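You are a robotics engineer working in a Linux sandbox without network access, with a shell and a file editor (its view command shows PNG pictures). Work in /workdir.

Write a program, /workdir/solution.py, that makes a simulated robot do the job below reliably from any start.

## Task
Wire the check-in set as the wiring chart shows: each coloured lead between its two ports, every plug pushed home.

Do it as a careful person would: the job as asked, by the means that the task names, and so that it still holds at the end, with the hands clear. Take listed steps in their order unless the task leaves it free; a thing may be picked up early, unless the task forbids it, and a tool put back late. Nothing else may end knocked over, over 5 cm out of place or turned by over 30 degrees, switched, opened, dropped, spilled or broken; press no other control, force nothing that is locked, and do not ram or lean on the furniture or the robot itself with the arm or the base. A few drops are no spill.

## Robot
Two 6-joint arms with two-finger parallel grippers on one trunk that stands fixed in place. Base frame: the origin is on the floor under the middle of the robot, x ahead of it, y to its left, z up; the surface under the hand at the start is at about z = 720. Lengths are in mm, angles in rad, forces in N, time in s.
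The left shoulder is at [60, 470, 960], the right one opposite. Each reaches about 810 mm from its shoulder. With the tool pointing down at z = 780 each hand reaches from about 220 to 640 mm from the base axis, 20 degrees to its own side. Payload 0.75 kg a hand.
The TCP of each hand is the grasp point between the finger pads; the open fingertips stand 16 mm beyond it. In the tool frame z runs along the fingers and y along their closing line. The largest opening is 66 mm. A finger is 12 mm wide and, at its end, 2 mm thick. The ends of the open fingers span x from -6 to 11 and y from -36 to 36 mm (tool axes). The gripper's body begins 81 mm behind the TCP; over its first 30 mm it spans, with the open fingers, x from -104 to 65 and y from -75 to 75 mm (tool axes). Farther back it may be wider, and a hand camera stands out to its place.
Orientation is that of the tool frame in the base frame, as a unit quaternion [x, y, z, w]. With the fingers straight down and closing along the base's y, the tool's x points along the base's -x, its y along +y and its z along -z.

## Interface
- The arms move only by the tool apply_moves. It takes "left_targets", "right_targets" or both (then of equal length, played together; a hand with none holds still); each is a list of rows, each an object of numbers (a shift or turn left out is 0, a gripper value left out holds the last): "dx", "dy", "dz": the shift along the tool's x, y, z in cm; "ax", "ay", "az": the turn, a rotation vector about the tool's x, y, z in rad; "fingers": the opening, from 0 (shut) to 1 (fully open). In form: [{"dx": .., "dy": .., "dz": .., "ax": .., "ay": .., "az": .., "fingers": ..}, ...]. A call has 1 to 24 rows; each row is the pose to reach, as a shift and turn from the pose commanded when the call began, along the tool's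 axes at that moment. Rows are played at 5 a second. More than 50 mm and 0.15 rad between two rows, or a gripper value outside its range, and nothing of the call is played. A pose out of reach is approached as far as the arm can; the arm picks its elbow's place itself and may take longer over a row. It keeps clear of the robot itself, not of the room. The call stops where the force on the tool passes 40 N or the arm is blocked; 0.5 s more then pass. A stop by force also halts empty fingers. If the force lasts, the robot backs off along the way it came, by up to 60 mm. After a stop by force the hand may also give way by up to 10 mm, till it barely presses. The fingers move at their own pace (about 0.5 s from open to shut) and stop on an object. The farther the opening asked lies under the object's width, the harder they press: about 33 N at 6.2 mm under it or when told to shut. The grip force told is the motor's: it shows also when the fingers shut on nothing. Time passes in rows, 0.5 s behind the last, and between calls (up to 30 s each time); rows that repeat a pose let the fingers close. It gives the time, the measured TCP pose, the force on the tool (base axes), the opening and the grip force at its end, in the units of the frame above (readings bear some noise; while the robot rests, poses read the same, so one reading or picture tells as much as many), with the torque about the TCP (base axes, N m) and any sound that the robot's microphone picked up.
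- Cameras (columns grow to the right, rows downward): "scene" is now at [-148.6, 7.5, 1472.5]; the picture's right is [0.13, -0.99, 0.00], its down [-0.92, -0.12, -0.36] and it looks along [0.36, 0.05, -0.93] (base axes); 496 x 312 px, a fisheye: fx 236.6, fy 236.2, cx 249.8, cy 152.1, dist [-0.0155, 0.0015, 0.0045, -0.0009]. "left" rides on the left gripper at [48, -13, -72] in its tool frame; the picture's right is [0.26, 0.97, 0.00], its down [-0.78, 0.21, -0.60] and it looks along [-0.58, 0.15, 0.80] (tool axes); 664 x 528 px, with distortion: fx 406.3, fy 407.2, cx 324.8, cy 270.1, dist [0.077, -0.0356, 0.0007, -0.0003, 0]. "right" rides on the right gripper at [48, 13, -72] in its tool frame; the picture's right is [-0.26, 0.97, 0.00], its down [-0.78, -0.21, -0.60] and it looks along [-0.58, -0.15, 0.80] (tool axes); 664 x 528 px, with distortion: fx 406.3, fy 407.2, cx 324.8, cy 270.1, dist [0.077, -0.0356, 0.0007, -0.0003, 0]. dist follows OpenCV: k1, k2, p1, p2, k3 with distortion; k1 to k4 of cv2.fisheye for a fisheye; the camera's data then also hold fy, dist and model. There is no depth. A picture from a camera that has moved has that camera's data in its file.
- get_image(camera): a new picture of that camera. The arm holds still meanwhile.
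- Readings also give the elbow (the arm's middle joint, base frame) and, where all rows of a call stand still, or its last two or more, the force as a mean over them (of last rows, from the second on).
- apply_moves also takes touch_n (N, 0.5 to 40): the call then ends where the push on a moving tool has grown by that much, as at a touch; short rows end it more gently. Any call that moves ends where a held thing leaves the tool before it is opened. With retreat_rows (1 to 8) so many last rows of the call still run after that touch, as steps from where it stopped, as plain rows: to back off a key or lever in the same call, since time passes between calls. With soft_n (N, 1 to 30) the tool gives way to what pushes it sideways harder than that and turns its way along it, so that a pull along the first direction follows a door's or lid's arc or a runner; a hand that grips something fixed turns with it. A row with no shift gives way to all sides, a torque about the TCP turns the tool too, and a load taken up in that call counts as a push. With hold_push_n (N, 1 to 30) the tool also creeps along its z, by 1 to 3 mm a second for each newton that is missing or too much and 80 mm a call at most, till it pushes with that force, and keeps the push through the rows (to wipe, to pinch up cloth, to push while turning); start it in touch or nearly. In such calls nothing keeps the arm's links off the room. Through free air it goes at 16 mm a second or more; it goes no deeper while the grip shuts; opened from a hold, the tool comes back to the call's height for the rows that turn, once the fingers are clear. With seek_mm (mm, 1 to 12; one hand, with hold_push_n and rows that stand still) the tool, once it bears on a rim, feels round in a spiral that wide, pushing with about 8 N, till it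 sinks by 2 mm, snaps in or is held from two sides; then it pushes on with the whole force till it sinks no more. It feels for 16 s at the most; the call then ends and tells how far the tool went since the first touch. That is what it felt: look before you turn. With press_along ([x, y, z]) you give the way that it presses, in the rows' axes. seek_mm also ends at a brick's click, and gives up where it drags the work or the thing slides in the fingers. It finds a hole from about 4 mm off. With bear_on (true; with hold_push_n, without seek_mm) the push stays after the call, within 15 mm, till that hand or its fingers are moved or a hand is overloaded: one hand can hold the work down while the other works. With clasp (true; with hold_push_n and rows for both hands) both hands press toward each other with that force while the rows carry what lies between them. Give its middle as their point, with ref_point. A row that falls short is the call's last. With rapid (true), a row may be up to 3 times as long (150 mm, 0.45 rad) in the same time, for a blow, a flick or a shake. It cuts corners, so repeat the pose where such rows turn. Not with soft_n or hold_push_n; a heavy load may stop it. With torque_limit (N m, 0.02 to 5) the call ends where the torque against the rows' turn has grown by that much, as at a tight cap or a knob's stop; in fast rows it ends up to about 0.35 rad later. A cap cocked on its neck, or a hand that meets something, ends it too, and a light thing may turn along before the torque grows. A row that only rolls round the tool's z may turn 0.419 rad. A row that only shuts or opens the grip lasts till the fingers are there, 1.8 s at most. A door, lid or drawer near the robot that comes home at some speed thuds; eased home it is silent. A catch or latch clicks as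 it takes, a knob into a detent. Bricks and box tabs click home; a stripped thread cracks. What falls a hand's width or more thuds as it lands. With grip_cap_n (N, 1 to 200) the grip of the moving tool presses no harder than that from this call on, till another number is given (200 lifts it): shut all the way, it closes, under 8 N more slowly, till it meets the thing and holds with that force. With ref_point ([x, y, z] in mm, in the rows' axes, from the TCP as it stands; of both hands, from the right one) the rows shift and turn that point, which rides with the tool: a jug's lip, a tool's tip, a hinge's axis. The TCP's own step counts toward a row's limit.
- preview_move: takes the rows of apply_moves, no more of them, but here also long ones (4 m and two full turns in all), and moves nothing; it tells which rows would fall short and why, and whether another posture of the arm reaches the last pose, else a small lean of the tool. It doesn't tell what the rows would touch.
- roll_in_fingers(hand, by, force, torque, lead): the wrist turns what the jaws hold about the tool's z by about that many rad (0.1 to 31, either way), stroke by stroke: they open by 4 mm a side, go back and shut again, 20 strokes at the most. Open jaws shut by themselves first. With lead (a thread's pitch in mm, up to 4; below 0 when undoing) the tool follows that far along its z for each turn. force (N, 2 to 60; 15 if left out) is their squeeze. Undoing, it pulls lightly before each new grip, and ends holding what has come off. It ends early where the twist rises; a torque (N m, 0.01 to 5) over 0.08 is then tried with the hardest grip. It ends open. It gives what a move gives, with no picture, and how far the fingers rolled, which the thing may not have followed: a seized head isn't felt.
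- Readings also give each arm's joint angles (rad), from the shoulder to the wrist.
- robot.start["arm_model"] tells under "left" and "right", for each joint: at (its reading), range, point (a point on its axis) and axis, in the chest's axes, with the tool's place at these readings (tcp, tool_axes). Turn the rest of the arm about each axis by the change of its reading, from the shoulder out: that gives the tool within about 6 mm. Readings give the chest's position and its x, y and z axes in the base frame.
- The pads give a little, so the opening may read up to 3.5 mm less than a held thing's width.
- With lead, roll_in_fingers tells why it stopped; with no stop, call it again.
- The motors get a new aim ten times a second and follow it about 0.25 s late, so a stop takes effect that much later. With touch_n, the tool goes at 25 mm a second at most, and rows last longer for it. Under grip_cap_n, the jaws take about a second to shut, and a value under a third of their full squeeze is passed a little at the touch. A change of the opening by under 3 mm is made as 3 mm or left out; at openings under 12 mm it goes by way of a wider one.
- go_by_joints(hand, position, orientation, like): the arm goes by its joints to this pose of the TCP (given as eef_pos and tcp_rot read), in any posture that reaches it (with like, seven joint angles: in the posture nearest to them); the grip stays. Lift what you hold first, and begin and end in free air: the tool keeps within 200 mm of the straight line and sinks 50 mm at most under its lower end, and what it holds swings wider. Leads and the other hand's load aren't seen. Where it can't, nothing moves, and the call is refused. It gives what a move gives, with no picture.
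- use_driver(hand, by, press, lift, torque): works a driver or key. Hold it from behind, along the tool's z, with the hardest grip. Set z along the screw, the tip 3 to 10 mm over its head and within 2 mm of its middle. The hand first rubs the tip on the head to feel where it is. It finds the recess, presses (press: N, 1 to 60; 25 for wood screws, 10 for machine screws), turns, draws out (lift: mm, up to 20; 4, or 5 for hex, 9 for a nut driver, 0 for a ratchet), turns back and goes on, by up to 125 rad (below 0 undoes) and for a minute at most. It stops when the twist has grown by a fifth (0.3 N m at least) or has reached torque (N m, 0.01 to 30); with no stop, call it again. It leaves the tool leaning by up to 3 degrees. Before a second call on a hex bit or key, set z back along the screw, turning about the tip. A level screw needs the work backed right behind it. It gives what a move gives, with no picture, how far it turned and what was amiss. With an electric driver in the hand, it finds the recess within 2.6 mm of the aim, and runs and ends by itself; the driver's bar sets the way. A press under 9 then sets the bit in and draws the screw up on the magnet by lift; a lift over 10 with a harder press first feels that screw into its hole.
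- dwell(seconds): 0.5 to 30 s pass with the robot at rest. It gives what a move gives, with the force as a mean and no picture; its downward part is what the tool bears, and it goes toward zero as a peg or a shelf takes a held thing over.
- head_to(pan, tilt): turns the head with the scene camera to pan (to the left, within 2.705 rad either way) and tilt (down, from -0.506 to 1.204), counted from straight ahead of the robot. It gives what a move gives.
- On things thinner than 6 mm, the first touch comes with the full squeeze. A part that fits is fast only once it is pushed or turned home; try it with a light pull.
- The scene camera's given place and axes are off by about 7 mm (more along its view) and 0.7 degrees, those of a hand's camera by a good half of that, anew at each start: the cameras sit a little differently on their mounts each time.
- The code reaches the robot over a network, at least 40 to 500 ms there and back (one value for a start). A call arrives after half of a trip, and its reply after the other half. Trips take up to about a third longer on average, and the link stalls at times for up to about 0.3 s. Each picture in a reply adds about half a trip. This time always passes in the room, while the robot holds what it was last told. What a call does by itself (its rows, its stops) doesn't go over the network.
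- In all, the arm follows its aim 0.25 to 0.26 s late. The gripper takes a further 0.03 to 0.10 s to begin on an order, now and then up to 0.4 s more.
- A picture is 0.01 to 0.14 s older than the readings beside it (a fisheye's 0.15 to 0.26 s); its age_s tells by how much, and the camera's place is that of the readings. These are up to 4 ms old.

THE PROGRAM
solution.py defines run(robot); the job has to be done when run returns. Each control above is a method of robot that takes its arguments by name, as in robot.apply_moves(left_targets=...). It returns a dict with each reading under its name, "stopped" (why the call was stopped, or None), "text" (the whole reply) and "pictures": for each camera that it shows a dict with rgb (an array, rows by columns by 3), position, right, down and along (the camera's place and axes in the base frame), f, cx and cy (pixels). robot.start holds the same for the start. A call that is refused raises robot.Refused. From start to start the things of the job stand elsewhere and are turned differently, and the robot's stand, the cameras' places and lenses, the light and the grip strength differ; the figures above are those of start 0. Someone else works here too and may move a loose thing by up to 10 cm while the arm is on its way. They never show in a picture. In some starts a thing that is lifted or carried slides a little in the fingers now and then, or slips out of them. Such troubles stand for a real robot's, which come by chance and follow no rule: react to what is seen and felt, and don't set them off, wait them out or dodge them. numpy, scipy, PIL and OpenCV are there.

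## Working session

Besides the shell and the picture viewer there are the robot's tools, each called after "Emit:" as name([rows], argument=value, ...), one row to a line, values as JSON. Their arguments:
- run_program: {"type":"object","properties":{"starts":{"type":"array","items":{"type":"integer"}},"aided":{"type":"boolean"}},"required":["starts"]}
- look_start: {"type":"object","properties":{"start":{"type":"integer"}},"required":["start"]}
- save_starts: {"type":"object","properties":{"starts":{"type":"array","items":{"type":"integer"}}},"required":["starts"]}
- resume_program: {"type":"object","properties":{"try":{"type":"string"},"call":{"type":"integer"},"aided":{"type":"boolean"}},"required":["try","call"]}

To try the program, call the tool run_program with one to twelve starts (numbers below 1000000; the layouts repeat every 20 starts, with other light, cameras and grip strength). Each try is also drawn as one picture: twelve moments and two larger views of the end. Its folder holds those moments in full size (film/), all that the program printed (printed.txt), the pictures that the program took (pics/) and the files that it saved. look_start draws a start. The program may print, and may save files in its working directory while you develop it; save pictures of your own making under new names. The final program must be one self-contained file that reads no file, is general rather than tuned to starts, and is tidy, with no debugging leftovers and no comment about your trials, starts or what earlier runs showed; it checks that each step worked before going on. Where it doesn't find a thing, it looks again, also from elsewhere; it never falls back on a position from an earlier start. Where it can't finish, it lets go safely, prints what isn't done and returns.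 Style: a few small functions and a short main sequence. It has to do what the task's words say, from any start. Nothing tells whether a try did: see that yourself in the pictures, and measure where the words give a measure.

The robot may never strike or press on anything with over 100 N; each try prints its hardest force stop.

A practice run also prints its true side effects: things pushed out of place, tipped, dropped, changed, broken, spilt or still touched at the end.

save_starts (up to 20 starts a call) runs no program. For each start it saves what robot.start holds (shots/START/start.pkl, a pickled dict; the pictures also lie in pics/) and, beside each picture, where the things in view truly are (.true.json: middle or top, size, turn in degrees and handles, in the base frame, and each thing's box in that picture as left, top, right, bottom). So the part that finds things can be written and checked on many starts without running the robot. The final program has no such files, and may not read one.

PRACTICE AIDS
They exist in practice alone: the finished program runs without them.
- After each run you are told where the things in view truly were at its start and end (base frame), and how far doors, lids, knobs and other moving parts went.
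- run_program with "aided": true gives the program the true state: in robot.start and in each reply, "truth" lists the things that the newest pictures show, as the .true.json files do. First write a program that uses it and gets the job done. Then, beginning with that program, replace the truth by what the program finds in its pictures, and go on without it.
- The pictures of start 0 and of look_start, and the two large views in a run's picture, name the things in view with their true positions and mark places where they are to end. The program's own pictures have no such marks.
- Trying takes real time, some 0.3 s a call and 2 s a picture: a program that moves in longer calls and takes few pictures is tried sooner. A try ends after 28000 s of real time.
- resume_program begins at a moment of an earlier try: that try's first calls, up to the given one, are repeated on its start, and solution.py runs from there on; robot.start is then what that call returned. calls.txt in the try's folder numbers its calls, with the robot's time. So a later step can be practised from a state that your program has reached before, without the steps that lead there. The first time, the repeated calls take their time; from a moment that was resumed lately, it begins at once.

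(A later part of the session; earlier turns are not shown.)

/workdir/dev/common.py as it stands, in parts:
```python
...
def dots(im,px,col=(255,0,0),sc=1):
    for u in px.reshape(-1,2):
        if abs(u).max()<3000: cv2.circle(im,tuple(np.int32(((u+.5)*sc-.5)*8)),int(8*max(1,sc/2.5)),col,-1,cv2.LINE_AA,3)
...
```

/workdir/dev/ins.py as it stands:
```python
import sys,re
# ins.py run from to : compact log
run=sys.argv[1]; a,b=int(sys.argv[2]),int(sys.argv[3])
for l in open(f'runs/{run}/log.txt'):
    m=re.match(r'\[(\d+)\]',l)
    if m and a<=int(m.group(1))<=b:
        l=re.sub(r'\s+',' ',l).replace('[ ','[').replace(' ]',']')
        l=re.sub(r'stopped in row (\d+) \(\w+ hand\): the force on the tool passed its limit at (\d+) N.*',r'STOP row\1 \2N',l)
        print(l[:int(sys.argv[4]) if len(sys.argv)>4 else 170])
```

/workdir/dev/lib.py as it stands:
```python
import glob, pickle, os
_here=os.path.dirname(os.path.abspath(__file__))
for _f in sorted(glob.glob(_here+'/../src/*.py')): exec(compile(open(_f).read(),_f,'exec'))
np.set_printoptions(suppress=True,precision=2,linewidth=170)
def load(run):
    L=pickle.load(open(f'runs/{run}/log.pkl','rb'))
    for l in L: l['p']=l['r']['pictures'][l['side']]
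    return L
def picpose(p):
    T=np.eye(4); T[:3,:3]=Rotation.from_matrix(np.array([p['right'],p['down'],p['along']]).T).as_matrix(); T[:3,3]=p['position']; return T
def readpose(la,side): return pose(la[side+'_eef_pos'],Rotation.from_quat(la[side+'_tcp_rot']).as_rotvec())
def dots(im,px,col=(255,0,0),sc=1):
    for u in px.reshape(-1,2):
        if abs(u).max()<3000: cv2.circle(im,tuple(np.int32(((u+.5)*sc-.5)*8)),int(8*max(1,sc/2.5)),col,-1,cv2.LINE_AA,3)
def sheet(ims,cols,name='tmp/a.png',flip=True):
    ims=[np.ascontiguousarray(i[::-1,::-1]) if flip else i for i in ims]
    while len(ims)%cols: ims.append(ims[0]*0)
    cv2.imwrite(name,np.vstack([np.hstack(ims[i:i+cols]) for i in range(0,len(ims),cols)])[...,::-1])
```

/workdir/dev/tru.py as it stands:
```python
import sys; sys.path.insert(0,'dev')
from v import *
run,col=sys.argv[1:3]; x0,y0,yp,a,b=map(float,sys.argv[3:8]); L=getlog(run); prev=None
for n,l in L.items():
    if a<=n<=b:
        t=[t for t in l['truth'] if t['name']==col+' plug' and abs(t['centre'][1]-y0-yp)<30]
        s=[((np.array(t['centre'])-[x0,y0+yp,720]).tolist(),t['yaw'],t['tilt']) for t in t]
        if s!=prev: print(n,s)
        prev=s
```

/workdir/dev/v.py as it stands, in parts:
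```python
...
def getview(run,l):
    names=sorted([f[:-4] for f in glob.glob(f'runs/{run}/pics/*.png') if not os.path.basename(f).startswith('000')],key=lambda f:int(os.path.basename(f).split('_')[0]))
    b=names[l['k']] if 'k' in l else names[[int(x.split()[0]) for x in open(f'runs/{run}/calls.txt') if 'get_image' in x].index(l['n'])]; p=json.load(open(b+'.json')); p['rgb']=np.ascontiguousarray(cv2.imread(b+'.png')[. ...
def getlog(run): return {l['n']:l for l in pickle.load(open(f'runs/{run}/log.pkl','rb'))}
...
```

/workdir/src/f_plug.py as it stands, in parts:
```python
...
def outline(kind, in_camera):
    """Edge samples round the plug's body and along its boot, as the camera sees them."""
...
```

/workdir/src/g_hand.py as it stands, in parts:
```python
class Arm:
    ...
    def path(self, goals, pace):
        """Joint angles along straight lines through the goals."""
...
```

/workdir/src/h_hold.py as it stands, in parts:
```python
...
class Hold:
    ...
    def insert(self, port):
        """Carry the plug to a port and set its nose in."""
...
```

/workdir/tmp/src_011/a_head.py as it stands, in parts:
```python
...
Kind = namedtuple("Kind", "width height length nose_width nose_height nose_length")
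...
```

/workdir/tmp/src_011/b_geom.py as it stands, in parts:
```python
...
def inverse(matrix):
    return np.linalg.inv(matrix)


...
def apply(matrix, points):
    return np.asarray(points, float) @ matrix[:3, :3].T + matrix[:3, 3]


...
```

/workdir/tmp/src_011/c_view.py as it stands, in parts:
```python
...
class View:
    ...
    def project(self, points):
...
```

```bash
cd /workdir && python3 dev/ins.py 014_start1 92 180 230 | grep -v creep; grep -n "heard" runs/014*/log.txt | grep -v snap | cut -c1-200; python3 dev/tru.py 014_start1 orange 531 -100 46 250 1000;
```

```text
[94] press 3 0 [0.1 -0.8 0.1] [0. 0.3 -0.3] 13.0 
[95] press 6 0.5 [1.1 -0.8 -0.2] [-0.2 0.1 -0.] 13.0 
[96] press 9 1.5 [1.9 -0.7 -0.2] [-0. 0.1 -0.2] 13.0 
[97] press 12 2.5 [3. -0.2 -0.2] [-0.1 -0.1 -0.3] 13.0 
[97] ENTER KEY WRITER True 
[98] press 12 3 [3.1 -0.2 -0.2] [-0.2 -0. -0.3] 13.0 
[99] press 12 5 [3.8 -0.3 -1.8] [0. 0.1 -0.4] 13.0 
[100] REPLY heard: snap 
[100] press 15 4 [6.1 -0.2 -1.5] [-0.6 -0.2 -0.1] 13.0 
[101] PUSHED True 
[105] MEASURE KEY WRITER [-2. 0.3 -0.1 0. -3.1 0.4] 1.0 
[110] nose [4.5 -0. 0.2 0.2 -3.5 -0.8] in [16.1 -0.3 -7.7 0.2 -3.8 -1.6] (31, 32) 1 m 15 True True w 13.0 truth [-16. 178. 40.] est [-16.5 178.4 40.] tilt 95 
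[110] RETAKE True 
[111] press 12 3 [5. -0.6 -0.3] [0.2 0. -0.3] 13.0 
[112] press 12 5 [5.2 -0.7 -0.7] [0.3 0. -0.5] 13.0 
[113] press 15 4 [5.1 -0.7 -0.6] [0.4 0.1 -0.5] 13.0 
[114] press 18 6 [5.2 -0.6 -0.6] [0.4 0.1 -0.4] 13.0 
[115] press 18 3 [5.1 -0.8 -0.6] [0.3 0.2 -0.4] 13.0 
[116] press 22 6 [5.3 -0.6 -0.7] [0.2 0.1 -0.2] 13.0 
[117] REPLY STOP row3 40N
[117] press 27 8 [5.7 -0.3 -0.7] [0.3 -0. -0.3] 13.0 
[118] REPLY STOP row4 40N
[118] press 33 8 [10.9 -0.4 1.6] [-0.1 -0.8 -0.6] 13.0 
[119] PUSHED False 
[123] MEASURE KEY WRITER [-0.5 0.2 -0. -0.2 0.7 0.2] 0.96 
[128] nose [5.7 0.2 -0.2 0. 1.3 0.2] in [14.8 0.2 -10.5 -0.1 1.2 0.2] (31, 31) 1 m 13 True True w 13.0 truth [-15. 178. 41.] est [-15.3 178.2 41.3] tilt 90 
[128] RETAKE True 
[129] press 12 3 [5.9 0.2 -0.3] [0.1 0.4 0.6] 13.0 
[130] REPLY STOP row5 40N
[130] press 12 5 [5.7 0.5 -0.2] [0.4 0.3 0.5] 13.0 
[131] press 15 4 [5.9 0.2 -0.4] [0.1 0.4 0.4] 13.0 
[132] REPLY STOP row4 40N
[132] press 18 6 [5.7 0.3 -0.2] [0.3 0.4 0.2] 13.0 
[133] press 18 3 [5.9 0.4 -0.3] [-0.3 -0.1 0.5] 13.0 
[134] REPLY STOP row3 40N
[134] press 22 6 [6.8 0.4 -1.] [0.1 -0.1 0.4] 13.0 
[135] REPLY STOP row3 40N
[135] press 27 8 [8.5 0.6 -0.8] [0.1 -0. 0.8] 13.0 
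[136] PUSHED False 
[140] MEASURE KEY WRITER [-0.8 0.6 -0. 0. -0.3 0.3] 0.98 
[145] nose [5.6 0. -0. -0. -0.1 0.3] in [15.7 0.2 -9.4 -0.1 -0.2 0.2] (30, 31) 1 m 16 True True w 13.0 truth [-15. 178. 41.] est [-15.4 178. 41.] tilt 91 
[145] RETAKE True 
[146] press 12 3 [5.4 -0.3 -0.2] [0. 0.1 0.2] 13.0 
[147] press 12 5 [5.5 -0.3 -0.4] [0.1 0.1 0.2] 13.0 
[148] REPLY STOP row4 40N
[148] press 15 4 [5.3 -0.1 -0.2] [0.2 0.3 0.2] 13.0 
[149] REPLY STOP row3 40N
[149] press 18 6 [7. -0.2 -1.2] [0.5 0.3 0.2] 13.0 
[150] press 18 3 [6.9 -0.2 -1.1] [0.1 0.1 0.6] 13.0 
[151] press 22 6 [7. -0.2 -1.1] [-0.4 -0.3 0.2] 13.0 
[152] REPLY stopped in row 4 (left hand): the arm was blocked; the commanded pose is now the measured one 
[152] press 27 8 [7.1 -0.2 -1.1] [-0.3 -0.2 -0.2] 13.0 
[153] REPLY STOP row3 45N
[153] press 33 8 [11.9 -0.4 1.3] [-0.2 -0.1 -0.1] 13.4 
[154] PUSHED False 
[158] MEASURE KEY WRITER [-0.9 0.2 -0.1 0.1 0.7 -0.3] 0.94 
[163] nose [5.4 0.1 -0.2 0.2 0.7 0.5] in [16.5 0.3 -9.9 -0.1 0.6 0.6] (29, 31) 1 m 16 True True w 13.0 truth [-15. 178. 41.] est [-15.6 178. 41.1] tilt 90 
[163] RETAKE True 
[163] DONE [41] l30 oC [-60, 170, -1] r16 f0.0 in@12 ok@15/0.1,-1.4 x-2.0 retake NO@33ss/4.9,1.5 x-0.5 retake NO@27ssss/2.5,-0.8 x-0.8 retake NO@33ssss/5.5,1.7 x-0.9 retake KEY WRITER 
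[164] REPLY STOP row3 40N
runs/014_start1/log.txt:164:[392]    REPLY heard: pop, pop
252 [([-16.0, 0.0, 41.0], -90.0, 90)]
254 []
263 [([-16.0, 0.0, 41.0], -90.0, 90)]
265 []
273 [([-16.0, 0.0, 41.0], -90.0, 90)]
373 [([-16.0, 1.0, 40.0], -95.0, 92)]
377 [([-16.0, 1.0, 40.0], -95.0, 95)]
380 [([-16.0, 1.0, 40.0], -94.0, 93)]
382 [([-17.0, -2.0, 42.0], -85.0, 86)]
386 [([-17.0, -2.0, 42.0], -85.0, 87)]
391 [([-18.0, -4.0, 44.0], -77.0, 82)]
393 []
```

```bash
cd /workdir && python3 dev/ins.py 014_start1 164 192 200; python3 dev/ins.py 014_start1 355 400 230 | grep -v creep; python3 dev/v.py 014_start1 4 0.7 0 366 371 373 377 380 382 386 391
```

```text
[164] REPLY STOP row3 40N
[190] SEARCH from 163 [('rDC', [-124, -135, -6], 1.0, 16), ('rDC', [-137, -266, -6], 1.0, 16), ('bLAN', [-58, 76, -1], 0.93, 16), ('oA', [-67, 37, 3], 0.93, 16), ('gA', [-134, 102, 22], 0.9, 8), ('bLA
[191] PICK [191] r30 oA [-67, 37, 3] r16 
[369] SEARCH from 342 [('gA', [-136, 111, 27], 0.98, 16), ('rDC', [-124, -134, -6], 0.98, 12), ('rDC', [-137, -266, -6], 0.98, 16), ('bLAN', [-58, 78, 41], 0.97, 16), ('gC', [-181, 219, 23], 0.7, 16)] 
[369] PICK [369] r30 bLAN [-58, 78, 41] r16 
[380] nose [-57.2 -10.1 -25.8 -0.9 1.7 41.3] in [12.5 -0.2 -16.6 -0.1 1. 0.3] (28, 40) 1 m 21 True True w 15.2 truth [-76. 67. 16.] est [-75.1 66.1 15.9] tilt 89 
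[380] PICKED True 15.2 (28, 40) 
[382] nose [-40.1 5.7 42.6 0.5 -0.3 0.6] in [12.5 -0.2 -16.6 -0.1 1. 0.3] (18, 47) 2 m 93 False True w 15.0 truth [-64. -40. 76.] est [-64. -40.5 83.5] tilt 80 
[384] nose [-99.4 1.7 42.6 0.2 -0.4 0.1] in [12.5 -0.2 -16.6 -0.1 1. 0.3] (30, 47) 2 m 47 False True w 15.0 truth [-124. -44. 76.] est [-123.3 -44.3 83.5] tilt 80 
[386] nose [-103.6 -0.5 -30.6 0.2 12.2 0.6] in [10.8 0.7 -26.1 0.4 12.8 1.2] (31, 47) 2 m 51 True False w 15.0 truth [-127. -47. 15.] est [-127. -46.7 15.5] tilt 79 
[387] PUT [-115. -46.] 
[389] DONE [369] r30 bLAN [-58, 78, 41] r16 put 
[390] REPLY STOP row3 60N
[392] REPLY heard: pop, pop 
```

View /workdir/tmp/a.png

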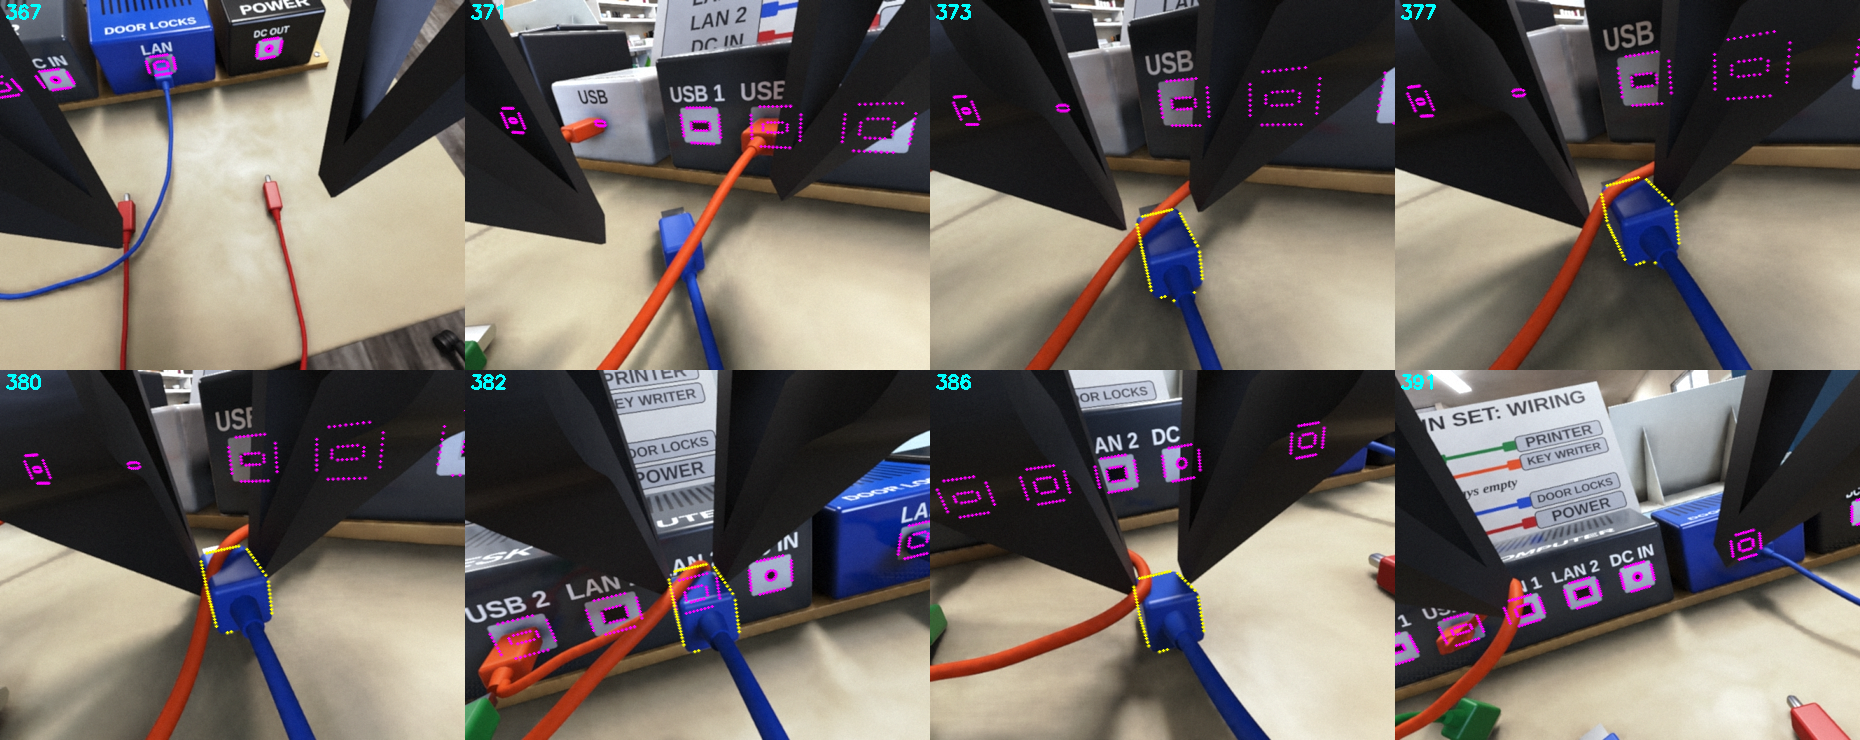

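```bash
cd /workdir && grep -h -B0 "PICK" runs/014_start1/log.txt | tail -16 | cut -c1-120;  grep -h "PICK" runs/014_start2/log.txt | tail -6 | cut -c1-120;  grep -h "PICK" runs/014_start3/log.txt | tail -16 | cut -c1-120; python3 - <<'E'
import sys; sys.path.insert(0,'dev')
from v import *
ims=[]
for run,ns in (('014_start1',(789,792,805,870,884,888)),('014_start2',(556,560,572)),('014_start3',(443,447,603,705,709,721))):
    L=getlog(run)
    for i in ns:
        l=L[min(k for k in L if k>=i)]; v,p=getview(run,l); im=p['rgb'].copy()
        for col,k,c,m in l['fits'][-1:]: dots(im,v.project(apply(c,outline(Kind(*k),c)[:,0])),(255,255,0),1)
        u=v.project(apply(inverse(l['mount']),[0,0,30])); im=cv2.getRectSubPix(im,(360,330),tuple(u))
        im=np.ascontiguousarray(im[::-1,::-1]); cv2.putText(im,f"{run[-1]} {l['n']}",(5,18),0,.6,(0,255,255),2); ims.append(im)
sheet(ims,5,flip=False)
E
```

```text
--
[835] PICK [835] r20 bLAN [-103, -34, 39] r8
[847] PICKED False 23.1 (21, 48)
--
[866] PICK [866] r20 bLAN [-96, -30, 37] r16
[874] PICKED False 23.1 (13, 49)
--
[882] PICK [882] r20 bLAN [-91, -26, 36] r16
[890] PICKED False 23.1 (10, 45)
--
[898] PICK [898] r20 bLAN [-81, -15, 36] r16
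[910] PICKED False 31.9 (4, 59)
--
[918] PICK [918] r20 bLAN [-66, 2, 35] r16
--
[929] PICKED True 15.0 (38, 41)
[554] PICK [554] r30 bLAN [-93, 81, 41] r16
[562] PICKED False 32.0 (28, 59)
[570] PICK [570] r30 bLAN [-94, 80, 42] r16
[582] PICKED False 32.0 (24, 58)
[590] PICK [590] r30 bLAN [-94, 81, 46] r16
[601] PICKED True 15.0 (34, 37)
[441] PICK [441] r30 bLAN [-118, -177, -11] r16
[451] PICKED False 29.5 (41, 56)
[464] PICK [464] l30 oC [-102, 52, 2] r16
[477] PICKED True 12.8 (35, 35)
[540] PICK [540] r30 bLAN [-76, 6, -25] r6
[551] PICKED True 15.0 (36, 43)
[571] PICK [571] r30 bLAN [-99, -56, -33] r16
[581] PICKED True 14.8 (32, 33)
[601] PICK [601] r30 bLAN [-63, -3, -1] r16
[611] PICKED False 31.8 (25, 54)
[635] PICK [635] r25 bLAN [-131, -172, -55] r6
[646] PICKED True 14.8 (31, 40)
[703] PICK [703] r25 bLAN [-39, 53, 58] r16
[711] PICKED False 31.8 (6, 60)
[719] PICK [719] r25 bLAN [-45, 86, 62] r13
[726] PICKED False 22.8 (18, 50)
```

View /workdir/tmp/a.png

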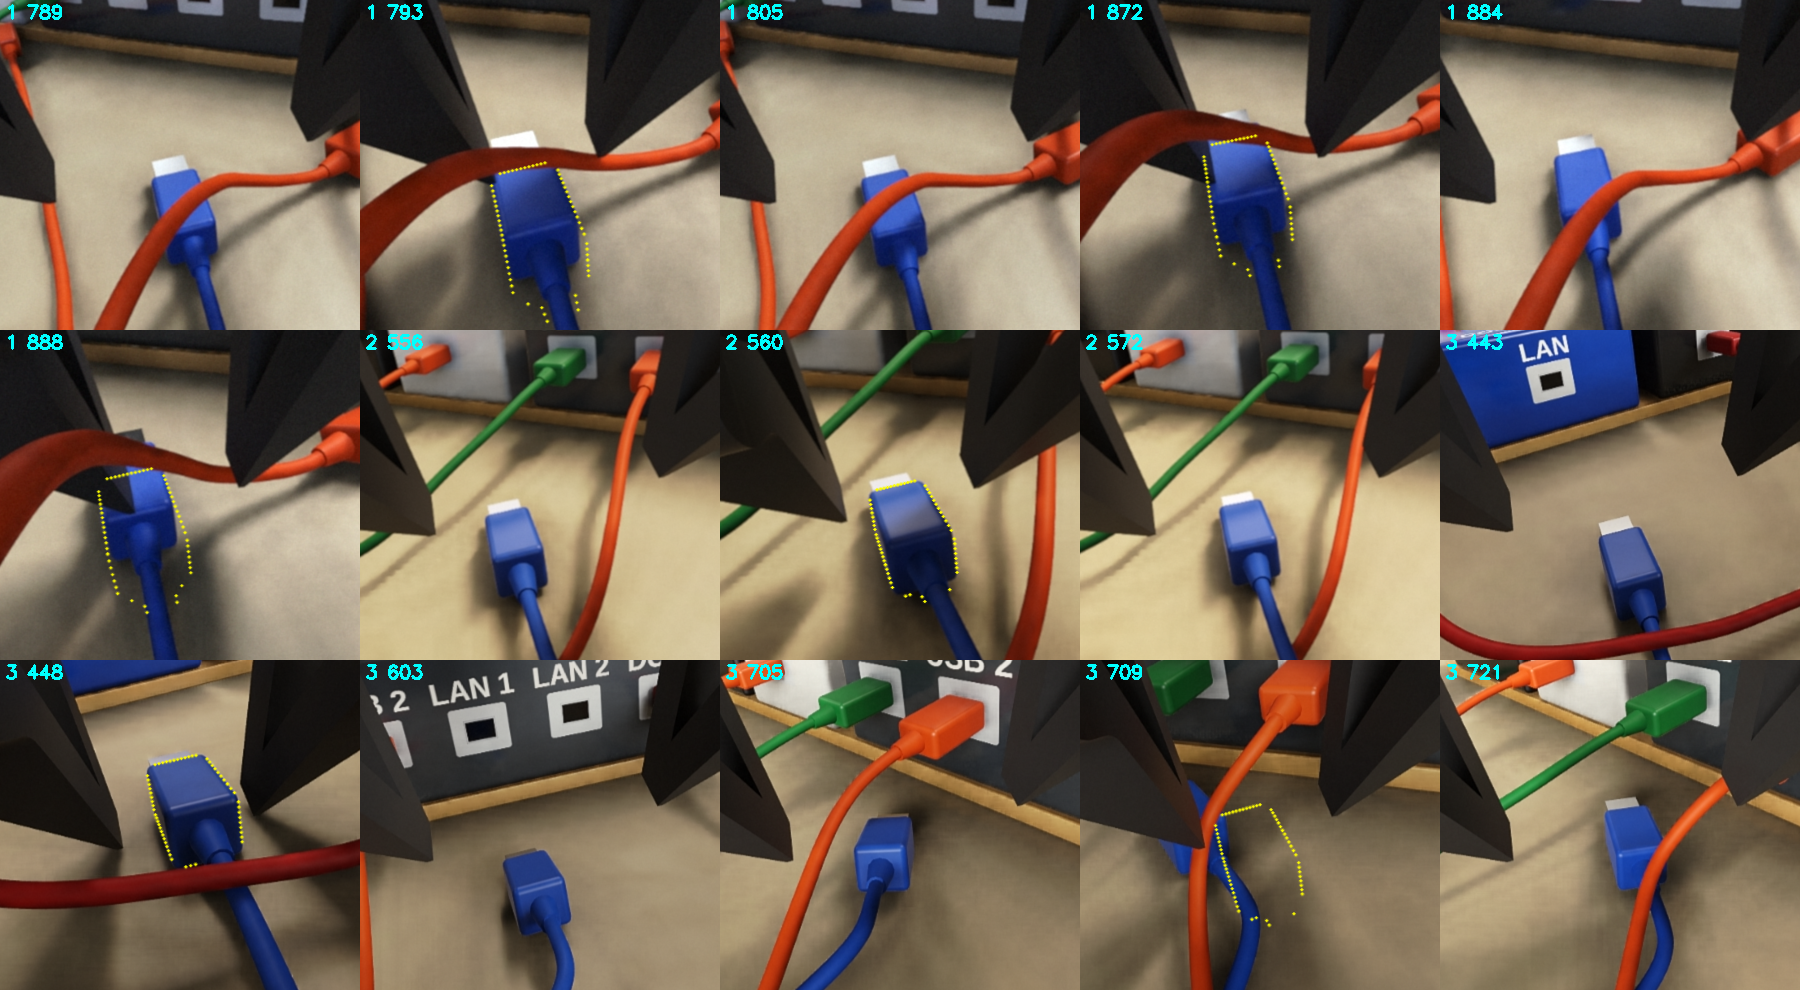

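```bash
cd /workdir && ls shots | tr '\n' ' '; ls shots/0 shots/0/pics; python3 - <<'E'
import json,glob,numpy as np
for s in range(20):
    T={}
    for f in glob.glob(f'shots/{s}/pics/*.true.json'):
        d=json.load(open(f)); d=d if isinstance(d,list) else d.get('things',d)
        for t in d: T[(t['name'],tuple(t['centre']))]=t
    rail=[t['centre'] for t in T.values() if t['name']=='short rail']
    o=np.array([min(r[0] for r in rail)+156,min(r[1] for r in rail)-447]) if rail else np.array([0,0])
    out=[]
    for c in ('green','orange','blue','red'):
        out.append(c[0]+' '+' '.join(f"({t['centre'][0]-o[0]:4.0f},{t['centre'][1]-o[1]:4.0f},{t['yaw']+90:3.0f}{'CA'[t['size'][0]>16] if c in('green','orange') else ''}{'^' if t['centre'][2]>725+2*(c=='blue')+(c=='red') else ''})" for t in sorted(T.values(),key=lambda t:-t['centre'][1]) if t['name']==c+' plug'))
    print(f'{s:2}',o,' '.join(out))
E
```

```text
0 1 10 11 12 13 14 15 16 17 18 19 2 3 4 5 6 7 8 9 shots/0:
pics
start.pkl

shots/0/pics:
000_left.json
000_left.png
000_left.true.json
000_right.json
000_right.png
000_right.true.json
000_scene.json
000_scene.png
000_scene.true.json
 0 [531. -50.] g ( -63, 218, 12C) ( -37,  89, 11A) o ( -50, 142, -4C) ( -57,  11, -7A) b ( -77, -23,  5) ( -69,-155,  2) r ( -52,-106,-23) (-133,-214,-21)
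 1 [ 531. -100.] g (-195, 213, 25C) (-153,  95, 23A^) o ( -76, 170, -2C) ( -82,  38, -4A) b ( -70,  76, -1) ( -73, -56, -1) r (-139,-133, -6) (-152,-264, -6)
 2 [481. -50.] g ( -87, 256,-21C) (-133, 132,-20A) o ( -33, 135,-27C) ( -93,  18,-27A) b (-103,  77,-20) (-148, -47,-20) r ( -36,-242,-17) ( -75,-368,-17)
 3 [ 531. -100.] g ( -37, 332, -5C) ( -49, 200, -5A) o (-116,  49, 20C) ( -55, -67, 18A) b ( -83,  -5,  9) r ( -60,-204,-13) ( -90,-333,-13)
 4 [0 0] g ( 366, 273, -1C) ( 363, 141, -1A) o ( 379,  35, -9C) ( 359, -96, -9A) b ( 451, -72,-26) ( 392,-191,-26) r ( 444,-246, -5) ( 432,-378, -5)
 5 [481. -50.] g (-126, 223, 21C) (-103,  88, 19A) o ( -80,  36,-21C^) ( -90, -84,-18A) b ( -72, -34, -6) ( -87,-165, -6) r ( -23,-222,-35) ( -99,-330,-35)
 6 [ 531. -100.] g ( -27, 399,  1C) ( -25, 267,  1A) o ( -52, 129,-34C) (-125,  18,-34A) b ( -51,   2,-16) ( -88,-124,-16) r ( -33,-208,  2) ( -28,-340,  2)
 7 [0 0] g ( 409, 323,-13C) ( 380, 194,-13A) o ( 413,  23,  2C) ( 418,-109,  2A) b ( 447, -75,  2) ( 451,-206,  2) r ( 441,-163,  7) ( 457,-294,  7)
 8 [0 0] g ( 389, 204,  5C) ( 400,  73,  5A) o ( 412,  -9, 20C) ( 457,-133, 20A) b ( 394,  37, -4) ( 386, -95, -3) r ( 391,-249,  1) ( 394,-381,  1)
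 9 [481. -50.] g ( -85, 334,-12C) (-117, 198,-16A^) o ( -33, 225,-13C) ( -63,  97,-13A) b ( -43, -26,-32) (-112,-138,-32) r ( -46, -86, -8) ( -64,-217, -8)
10 [481. -50.] g ( -70, 214,-27C) (-129,  96,-27A) o ( -70,  15,  8C) ( -48,-115,  8A) b (-120, -25,  6^) (-103,-153,  5) r ( -87,-204,-15) (-121,-331,-15)
11 [ 481. -100.] g ( -70, 228,  5C) ( -59,  97,  5A) o (-127, 163, 18C) ( -87,  37, 18A) b ( -27, -53, -7) ( -41,-185, -6) r ( -78,-243, 22)
12 [531. -50.] g (-125, 334, 29C) ( -61, 219, 29A) o ( -94, 155, -5C^) (-101,  31, -6A) b ( -29,  89,-15) ( -64, -38,-16) r ( -86,-226, 20) ( -41,-350, 20)
13 [481. -50.] g ( -81, 250, -3C) ( -89, 118, -3A) o ( -21,  39,-29C) (-108, -83,-36A^) b ( -43, -26,  2) ( -26,-159,  7) r (-114,-232, 31) ( -45,-345, 31)
14 [0 0] g ( 365, 173, 26C) ( 429,  57, 30A) o ( 391,  -6,  9C) ( 412,-127,  5A) b ( 406, -68, -9) ( 375,-196,-12) r ( 394,-277,-13) ( 365,-405,-13)
15 [ 481. -100.] g ( -59, 308,-28C) (-121, 191,-28A) o (-133,  33, 36C^) ( -56, -74, 35A) b ( -89, -19,-11) (-114,-150, -4^) r ( -49,-216,-21) ( -97,-339,-21)
16 [481. -50.] g (-130, 206, 15C) ( -97,  78, 15A) o (-117, 142, 13C) ( -87,  13, 13A) b ( -75, -32,  2) ( -71,-164,  2) r ( -80,-232,-27) (-140,-350,-27)
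17 [481. -50.] g ( -52, 210,-13C) ( -85,  81, -9A) o ( -31, 165, -1C) ( -34,  33, -2A) b ( -80, -13,  0) ( -79,-145,  0) r (-105,-187,  3) ( -99,-319,  3)
18 [531. -50.] g (-125, 349, 22C) ( -75, 226, 22A) o ( -35,  31,-13C) ( -79,-102,-10A) b ( -87,  81, 12) ( -54, -41, 16) r ( -31,-209,-11) ( -57,-339,-11)
19 [481. -50.] g (-106, 235,  1C) ( -92, 107,  3A) o ( -42, 151,-23C) ( -80,  24,-20A) b (-109, -25,  5) ( -98,-157,  5) r ( -55,-198, -7) ( -70,-329, -7)
```

```bash
cd /workdir && ls && wc -l src/* dev/*.py && cat src/a_head.py src/b_geom.py src/c_view.py
```

```text
dev
pics
runs
shots
solution.py
src
start0
tmp
    47 src/a_head.py
    48 src/b_geom.py
   113 src/c_view.py
    74 src/d_models.py
   134 src/e_arm.py
   164 src/f_plug.py
   157 src/g_hand.py
   276 src/h_hold.py
   152 src/i_job.py
    68 dev/ba0.py
    26 dev/ba1.py
    32 dev/ba2.py
    47 dev/ba3.py
    47 dev/ba4.py
    39 dev/base0.py
     4 dev/build.py
     8 dev/col.py
    18 dev/col2.py
    77 dev/common.py
    11 dev/crop.py
    36 dev/det0.py
    84 dev/e1.py
    24 dev/e2.py
    10 dev/e3.py
    37 dev/e4.py
    21 dev/err.py
    23 dev/fing.py
    65 dev/fing2.py
    13 dev/fing3.py
    12 dev/fk.py
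    12 dev/geo.py
    22 dev/hys.py
     9 dev/ins.py
    41 dev/kin0.py
    19 dev/kp.py
    13 dev/kp2.py
    18 dev/lib.py
    91 dev/log.py
    12 dev/mont.py
    10 dev/mont2.py
    11 dev/mont3.py
    18 dev/mosaic.py
    19 dev/push.py
    24 dev/rect.py
    28 dev/replay.py
    22 dev/rig.py
    12 dev/show.py
     7 dev/t1.py
    40 dev/t10.py
    23 dev/t11.py
    27 dev/t12.py
    17 dev/t2.py
    12 dev/t3.py
    16 dev/t4.py
    30 dev/t5.py
    17 dev/t6.py
    34 dev/t7.py
    25 dev/t8.py
    21 dev/t9.py
     9 dev/tr.py
     9 dev/tru.py
    20 dev/v.py
     5 dev/vcalls.py
    17 dev/vlog.py
    12 dev/vm.py
    16 dev/x1.py
  2605 total
"""Wire the check-in set: plug each coloured lead into the two ports that the chart gives it.

All poses are 4x4 matrices in the frame of the set: x runs into the boxes from their port
faces, y to the left from the computer's middle port, z up from the table. Lengths are in mm.
"""
import copy
from collections import Counter, namedtuple
from itertools import product

import cv2
import numpy as np
from scipy.ndimage import map_coordinates
from scipy.optimize import linear_sum_assignment
from scipy.spatial.transform import Rotation

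Kind = namedtuple("Kind", "width height length nose_width nose_height nose_length")
USB_C = Kind(14.0, 11.0, 26.0, 8.4, 2.6, 6.0)
USB_A = Kind(16.9, 11.0, 27.8, 12.0, 4.5, 8.0)
LAN = Kind(15.9, 15.0, 25.8, 11.7, 8.0, 12.0)
DC = Kind(12.9, 12.0, 27.8, 5.5, 5.5, 8.0)
Port = namedtuple("Port", "y kind")
PORTS = {
    "PRINTER": Port(288.5, USB_C),
    "KEY WRITER": Port(178.1, USB_C),
    "USB 1": Port(92.0, USB_A),
    "USB 2": Port(46.0, USB_A),
    "LAN 1": Port(0.0, LAN),
    "LAN 2": Port(-46.0, LAN),
    "DC IN": Port(-92.0, DC),
    "DOOR LOCKS": Port(-190.0, LAN),
    "POWER": Port(-304.0, DC),
}
CHART = {
    "green": ("USB 1", "PRINTER"),
    "orange": ("USB 2", "KEY WRITER"),
    "blue": ("LAN 2", "DOOR LOCKS"),
    "red": ("DC IN", "POWER"),
}
LEADS = {port: colour for colour, ports in CHART.items() for port in ports}
PORT_Z = 41.0
BEZEL = (26.3, 22.3)
HOLE_PLAY = 1.0
BOX_SIDES = ((361.5, 1, 42), (235.8, -1, 22), (-260.6, 1, 22), (-359.6, -1, 42))  # y, way it faces, height
TABLE_Z = 720.0

STICKING = np.array([5.5, 15, 9, 3, 3.5, 5]) / 1000  # rad that each joint's aim runs ahead before it follows
STIFFNESS = np.array([80, 80, 80, 50, 60, 30]) * 1000.0  # N mm per rad, of each joint

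# ---------------------------------------------------------------- geometry

def pose(shift=(0, 0, 0), turn=(0, 0, 0)):
    matrix = np.eye(4)
    matrix[:3, :3] = cv2.Rodrigues(np.array(turn, float))[0]
    matrix[:3, 3] = shift
    return matrix


def inverse(matrix):
    return np.linalg.inv(matrix)


def vector(matrix):
    """Shift and rotation vector of a pose."""
    return np.r_[matrix[:3, 3], Rotation.from_matrix(matrix[:3, :3]).as_rotvec()]


def nudged(matrix, step):
    """A pose moved by a shift and a rotation vector along its own axes."""
    return matrix @ pose(step[:3], step[3:6])


def apply(matrix, points):
    return np.asarray(points, float) @ matrix[:3, :3].T + matrix[:3, 3]


def unit(vectors):
    return vectors / (np.linalg.norm(vectors, axis=-1, keepdims=True) + 1e-12)


def jacobian(function, x):
    base = function(x)
    return base, np.array([(function(x + 1e-4 * e) - base) / 1e-4 for e in np.eye(len(x))]).T


def stroke(a, b, count, margin=0.12):
    """Edge samples along a line, each a point and a second one just ahead of it."""
    a, b = np.array(a, float), np.array(b, float)
    points = a + np.linspace(margin, 1 - margin, count)[:, None] * (b - a)
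    return np.stack([points, points + 0.2 * unit(b - a)], axis=1)



def hand_pose(position, yaw=0.0, pitch=0.0):
    """The tool with its fingers down, leaning forward by pitch and turned by yaw."""
    return pose(position, (0, 0, yaw)) @ pose(turn=(0, np.pi - pitch, 0))

# ---------------------------------------------------------------- pictures

class View:
    """One picture of a hand camera. Points are in the camera's frame."""

    def __init__(self, picture):
        self.rgb = picture["rgb"].astype(np.float32)
        self.lens = np.array([[picture["f"], 0, picture["cx"]], [0, picture["fy"], picture["cy"]], [0, 0, 1]])
        self.dist = np.array(picture["dist"], float)
        self.clear = np.zeros(self.rgb.shape[:2], np.uint8)
        self.clear[4:-4, 4:-4] = 1

    def project(self, points):
        k1, k2, p1, p2 = self.dist[:4]
        depth = np.maximum(points[..., 2], 1.0)
        x, y = points[..., 0] / depth, points[..., 1] / depth
        r2 = np.minimum(x * x + y * y, 1.6)
        gain = 1 + k1 * r2 + k2 * r2 * r2
        u = x * gain + 2 * p1 * x * y + p2 * (r2 + 2 * x * x)
        v = y * gain + 2 * p2 * x * y + p1 * (r2 + 2 * y * y)
        return np.stack([u, v], axis=-1) * np.diag(self.lens)[:2] + self.lens[:2, 2]

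    def rays(self, pixels):
        flat = cv2.undistortPoints(np.array(pixels, float).reshape(-1, 1, 2), self.lens, self.dist)[:, 0]
        return np.c_[flat, np.ones(len(flat))]

    def cover(self, bodies, margin):
        """A mask of what these convex bodies cover, each given by its corners."""
        mask = np.zeros_like(self.clear)
        for corners in bodies:
            if corners[:, 2].min() > 5:
                hull = cv2.convexHull(np.clip(self.project(corners), -5000, 5000).round().astype(np.int32))
                cv2.fillConvexPoly(mask, hull, 1)
                cv2.polylines(mask, [hull], True, 1, 2 * margin + 1)
        return mask

    def without(self, bodies):
        """The same view, with what lies behind these bodies marked as hidden."""
        view = copy.copy(self)
        view.clear = self.clear * (1 - self.cover(bodies, 4))
        return view

    def normals(self, edges):
        """Where edge samples lie in the picture, and the direction to their right."""
        pixels = self.project(edges)
        along = unit(pixels[:, 1] - pixels[:, 0])
        return pixels[:, 0], np.c_[-along[:, 1], along[:, 0]]


def sample(image, pixels, order=1):
    return map_coordinates(image, [pixels[..., 1], pixels[..., 0]], order=order)


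def rises(field, pixels, normals, reach):
    """The steepest rise of the field along each normal: how far off it is, and how steep."""
    steps = np.arange(-reach - 1, reach + 1.01, 0.5)
    values = sample(field, pixels[:, None] + steps[:, None] * normals[:, None])
    slope = values[:, 3:] - values[:, :-3]
    middle = (steps[3:] + steps[:-3]) / 2
    peak = (slope * (1 - 0.3 * (middle / reach) ** 2))[:, 1:-1].argmax(axis=1) + 1
    before, top, after = (slope[np.arange(len(peak)), peak + k] for k in (-1, 0, 1))
    offset = np.clip(0.25 * (before - after) / np.minimum(before - 2 * top + after, -1e-6), -0.5, 0.5)
    return middle[peak] + offset, np.where((top >= before) & (top >= after), top / 1.5, 0)


Fit = namedtuple("Fit", "step spread seen matched")


def fit_edges(view, field, place, edges, prior, reaches, floor, start):
    """Find the step for which the edges, put in the camera's frame by place(step), lie on rises
    of the field. edges(matrix) gives their samples; the field is higher to their right."""
    size = len(prior)
    weight = np.diag(np.r_[np.zeros(size), 8.0])
    weight[:size, :size] = inverse(prior)
    x = np.r_[start, 0.0]
    for reach in reaches:
        samples = edges(place(x[:size]))
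        pixels, normals = view.normals(apply(place(x[:size]), samples))
        offsets, steep = rises(field, pixels, normals, reach)
        found = pixels + offsets[:, None] * normals
        seen = sample(view.clear, pixels, 0) > 0
        usable = seen & (sample(view.clear, found, 0) > 0) & (steep > floor)

        def misses(y):
            gaps = view.project(apply(place(y[:size]), samples[:, 0])) - found
            return (gaps * normals).sum(axis=1) - y[size]  # the last unknown: bright areas bloom

        for scale in (reach / 2, reach / 4, reach / 6):
            miss, slopes = jacobian(misses, x)
            trust = usable / (1 + (miss / max(scale, 0.4)) ** 2) / max(scale, 0.6) ** 2
            information = (slopes.T * trust) @ slopes + weight
            x = x - np.linalg.solve(information, slopes.T @ (trust * miss) + weight @ x)
    return Fit(x[:size], inverse(information)[:size, :size], seen, usable & (abs(misses(x)) < 1.2))


def best_shift(view, field, edges, reach, cap):
    """The shift in pixels that lays the most edge samples on rises of the field."""
    pixels, normals = view.normals(edges)
    smooth = cv2.GaussianBlur(field, (0, 0), 1.2)
    slope_v, slope_u = (g * view.clear for g in np.gradient(smooth))
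    grid = np.stack(np.meshgrid(*[np.arange(-reach, reach + 1, 1.5)] * 2), axis=-1).reshape(-1, 2)
    at = pixels + grid[:, None]
    rise = sample(slope_u, at, 0) * normals[:, 0] + sample(slope_v, at, 0) * normals[:, 1]
    score = np.clip(rise / cap, -0.5, 1).sum(axis=1) * (1 - 0.15 * (grid ** 2).sum(axis=1) / reach ** 2)
    return grid[score.argmax()]


def step_for_shift(view, place, points, shift, prior):
    """The likeliest step that moves these points by so many pixels."""
    slopes = jacobian(lambda x: view.project(apply(place(x), points)).mean(axis=0), np.zeros(len(prior)))[1]
    return prior @ slopes.T @ np.linalg.solve(slopes @ prior @ slopes.T + 0.1 * np.eye(2), shift)
```

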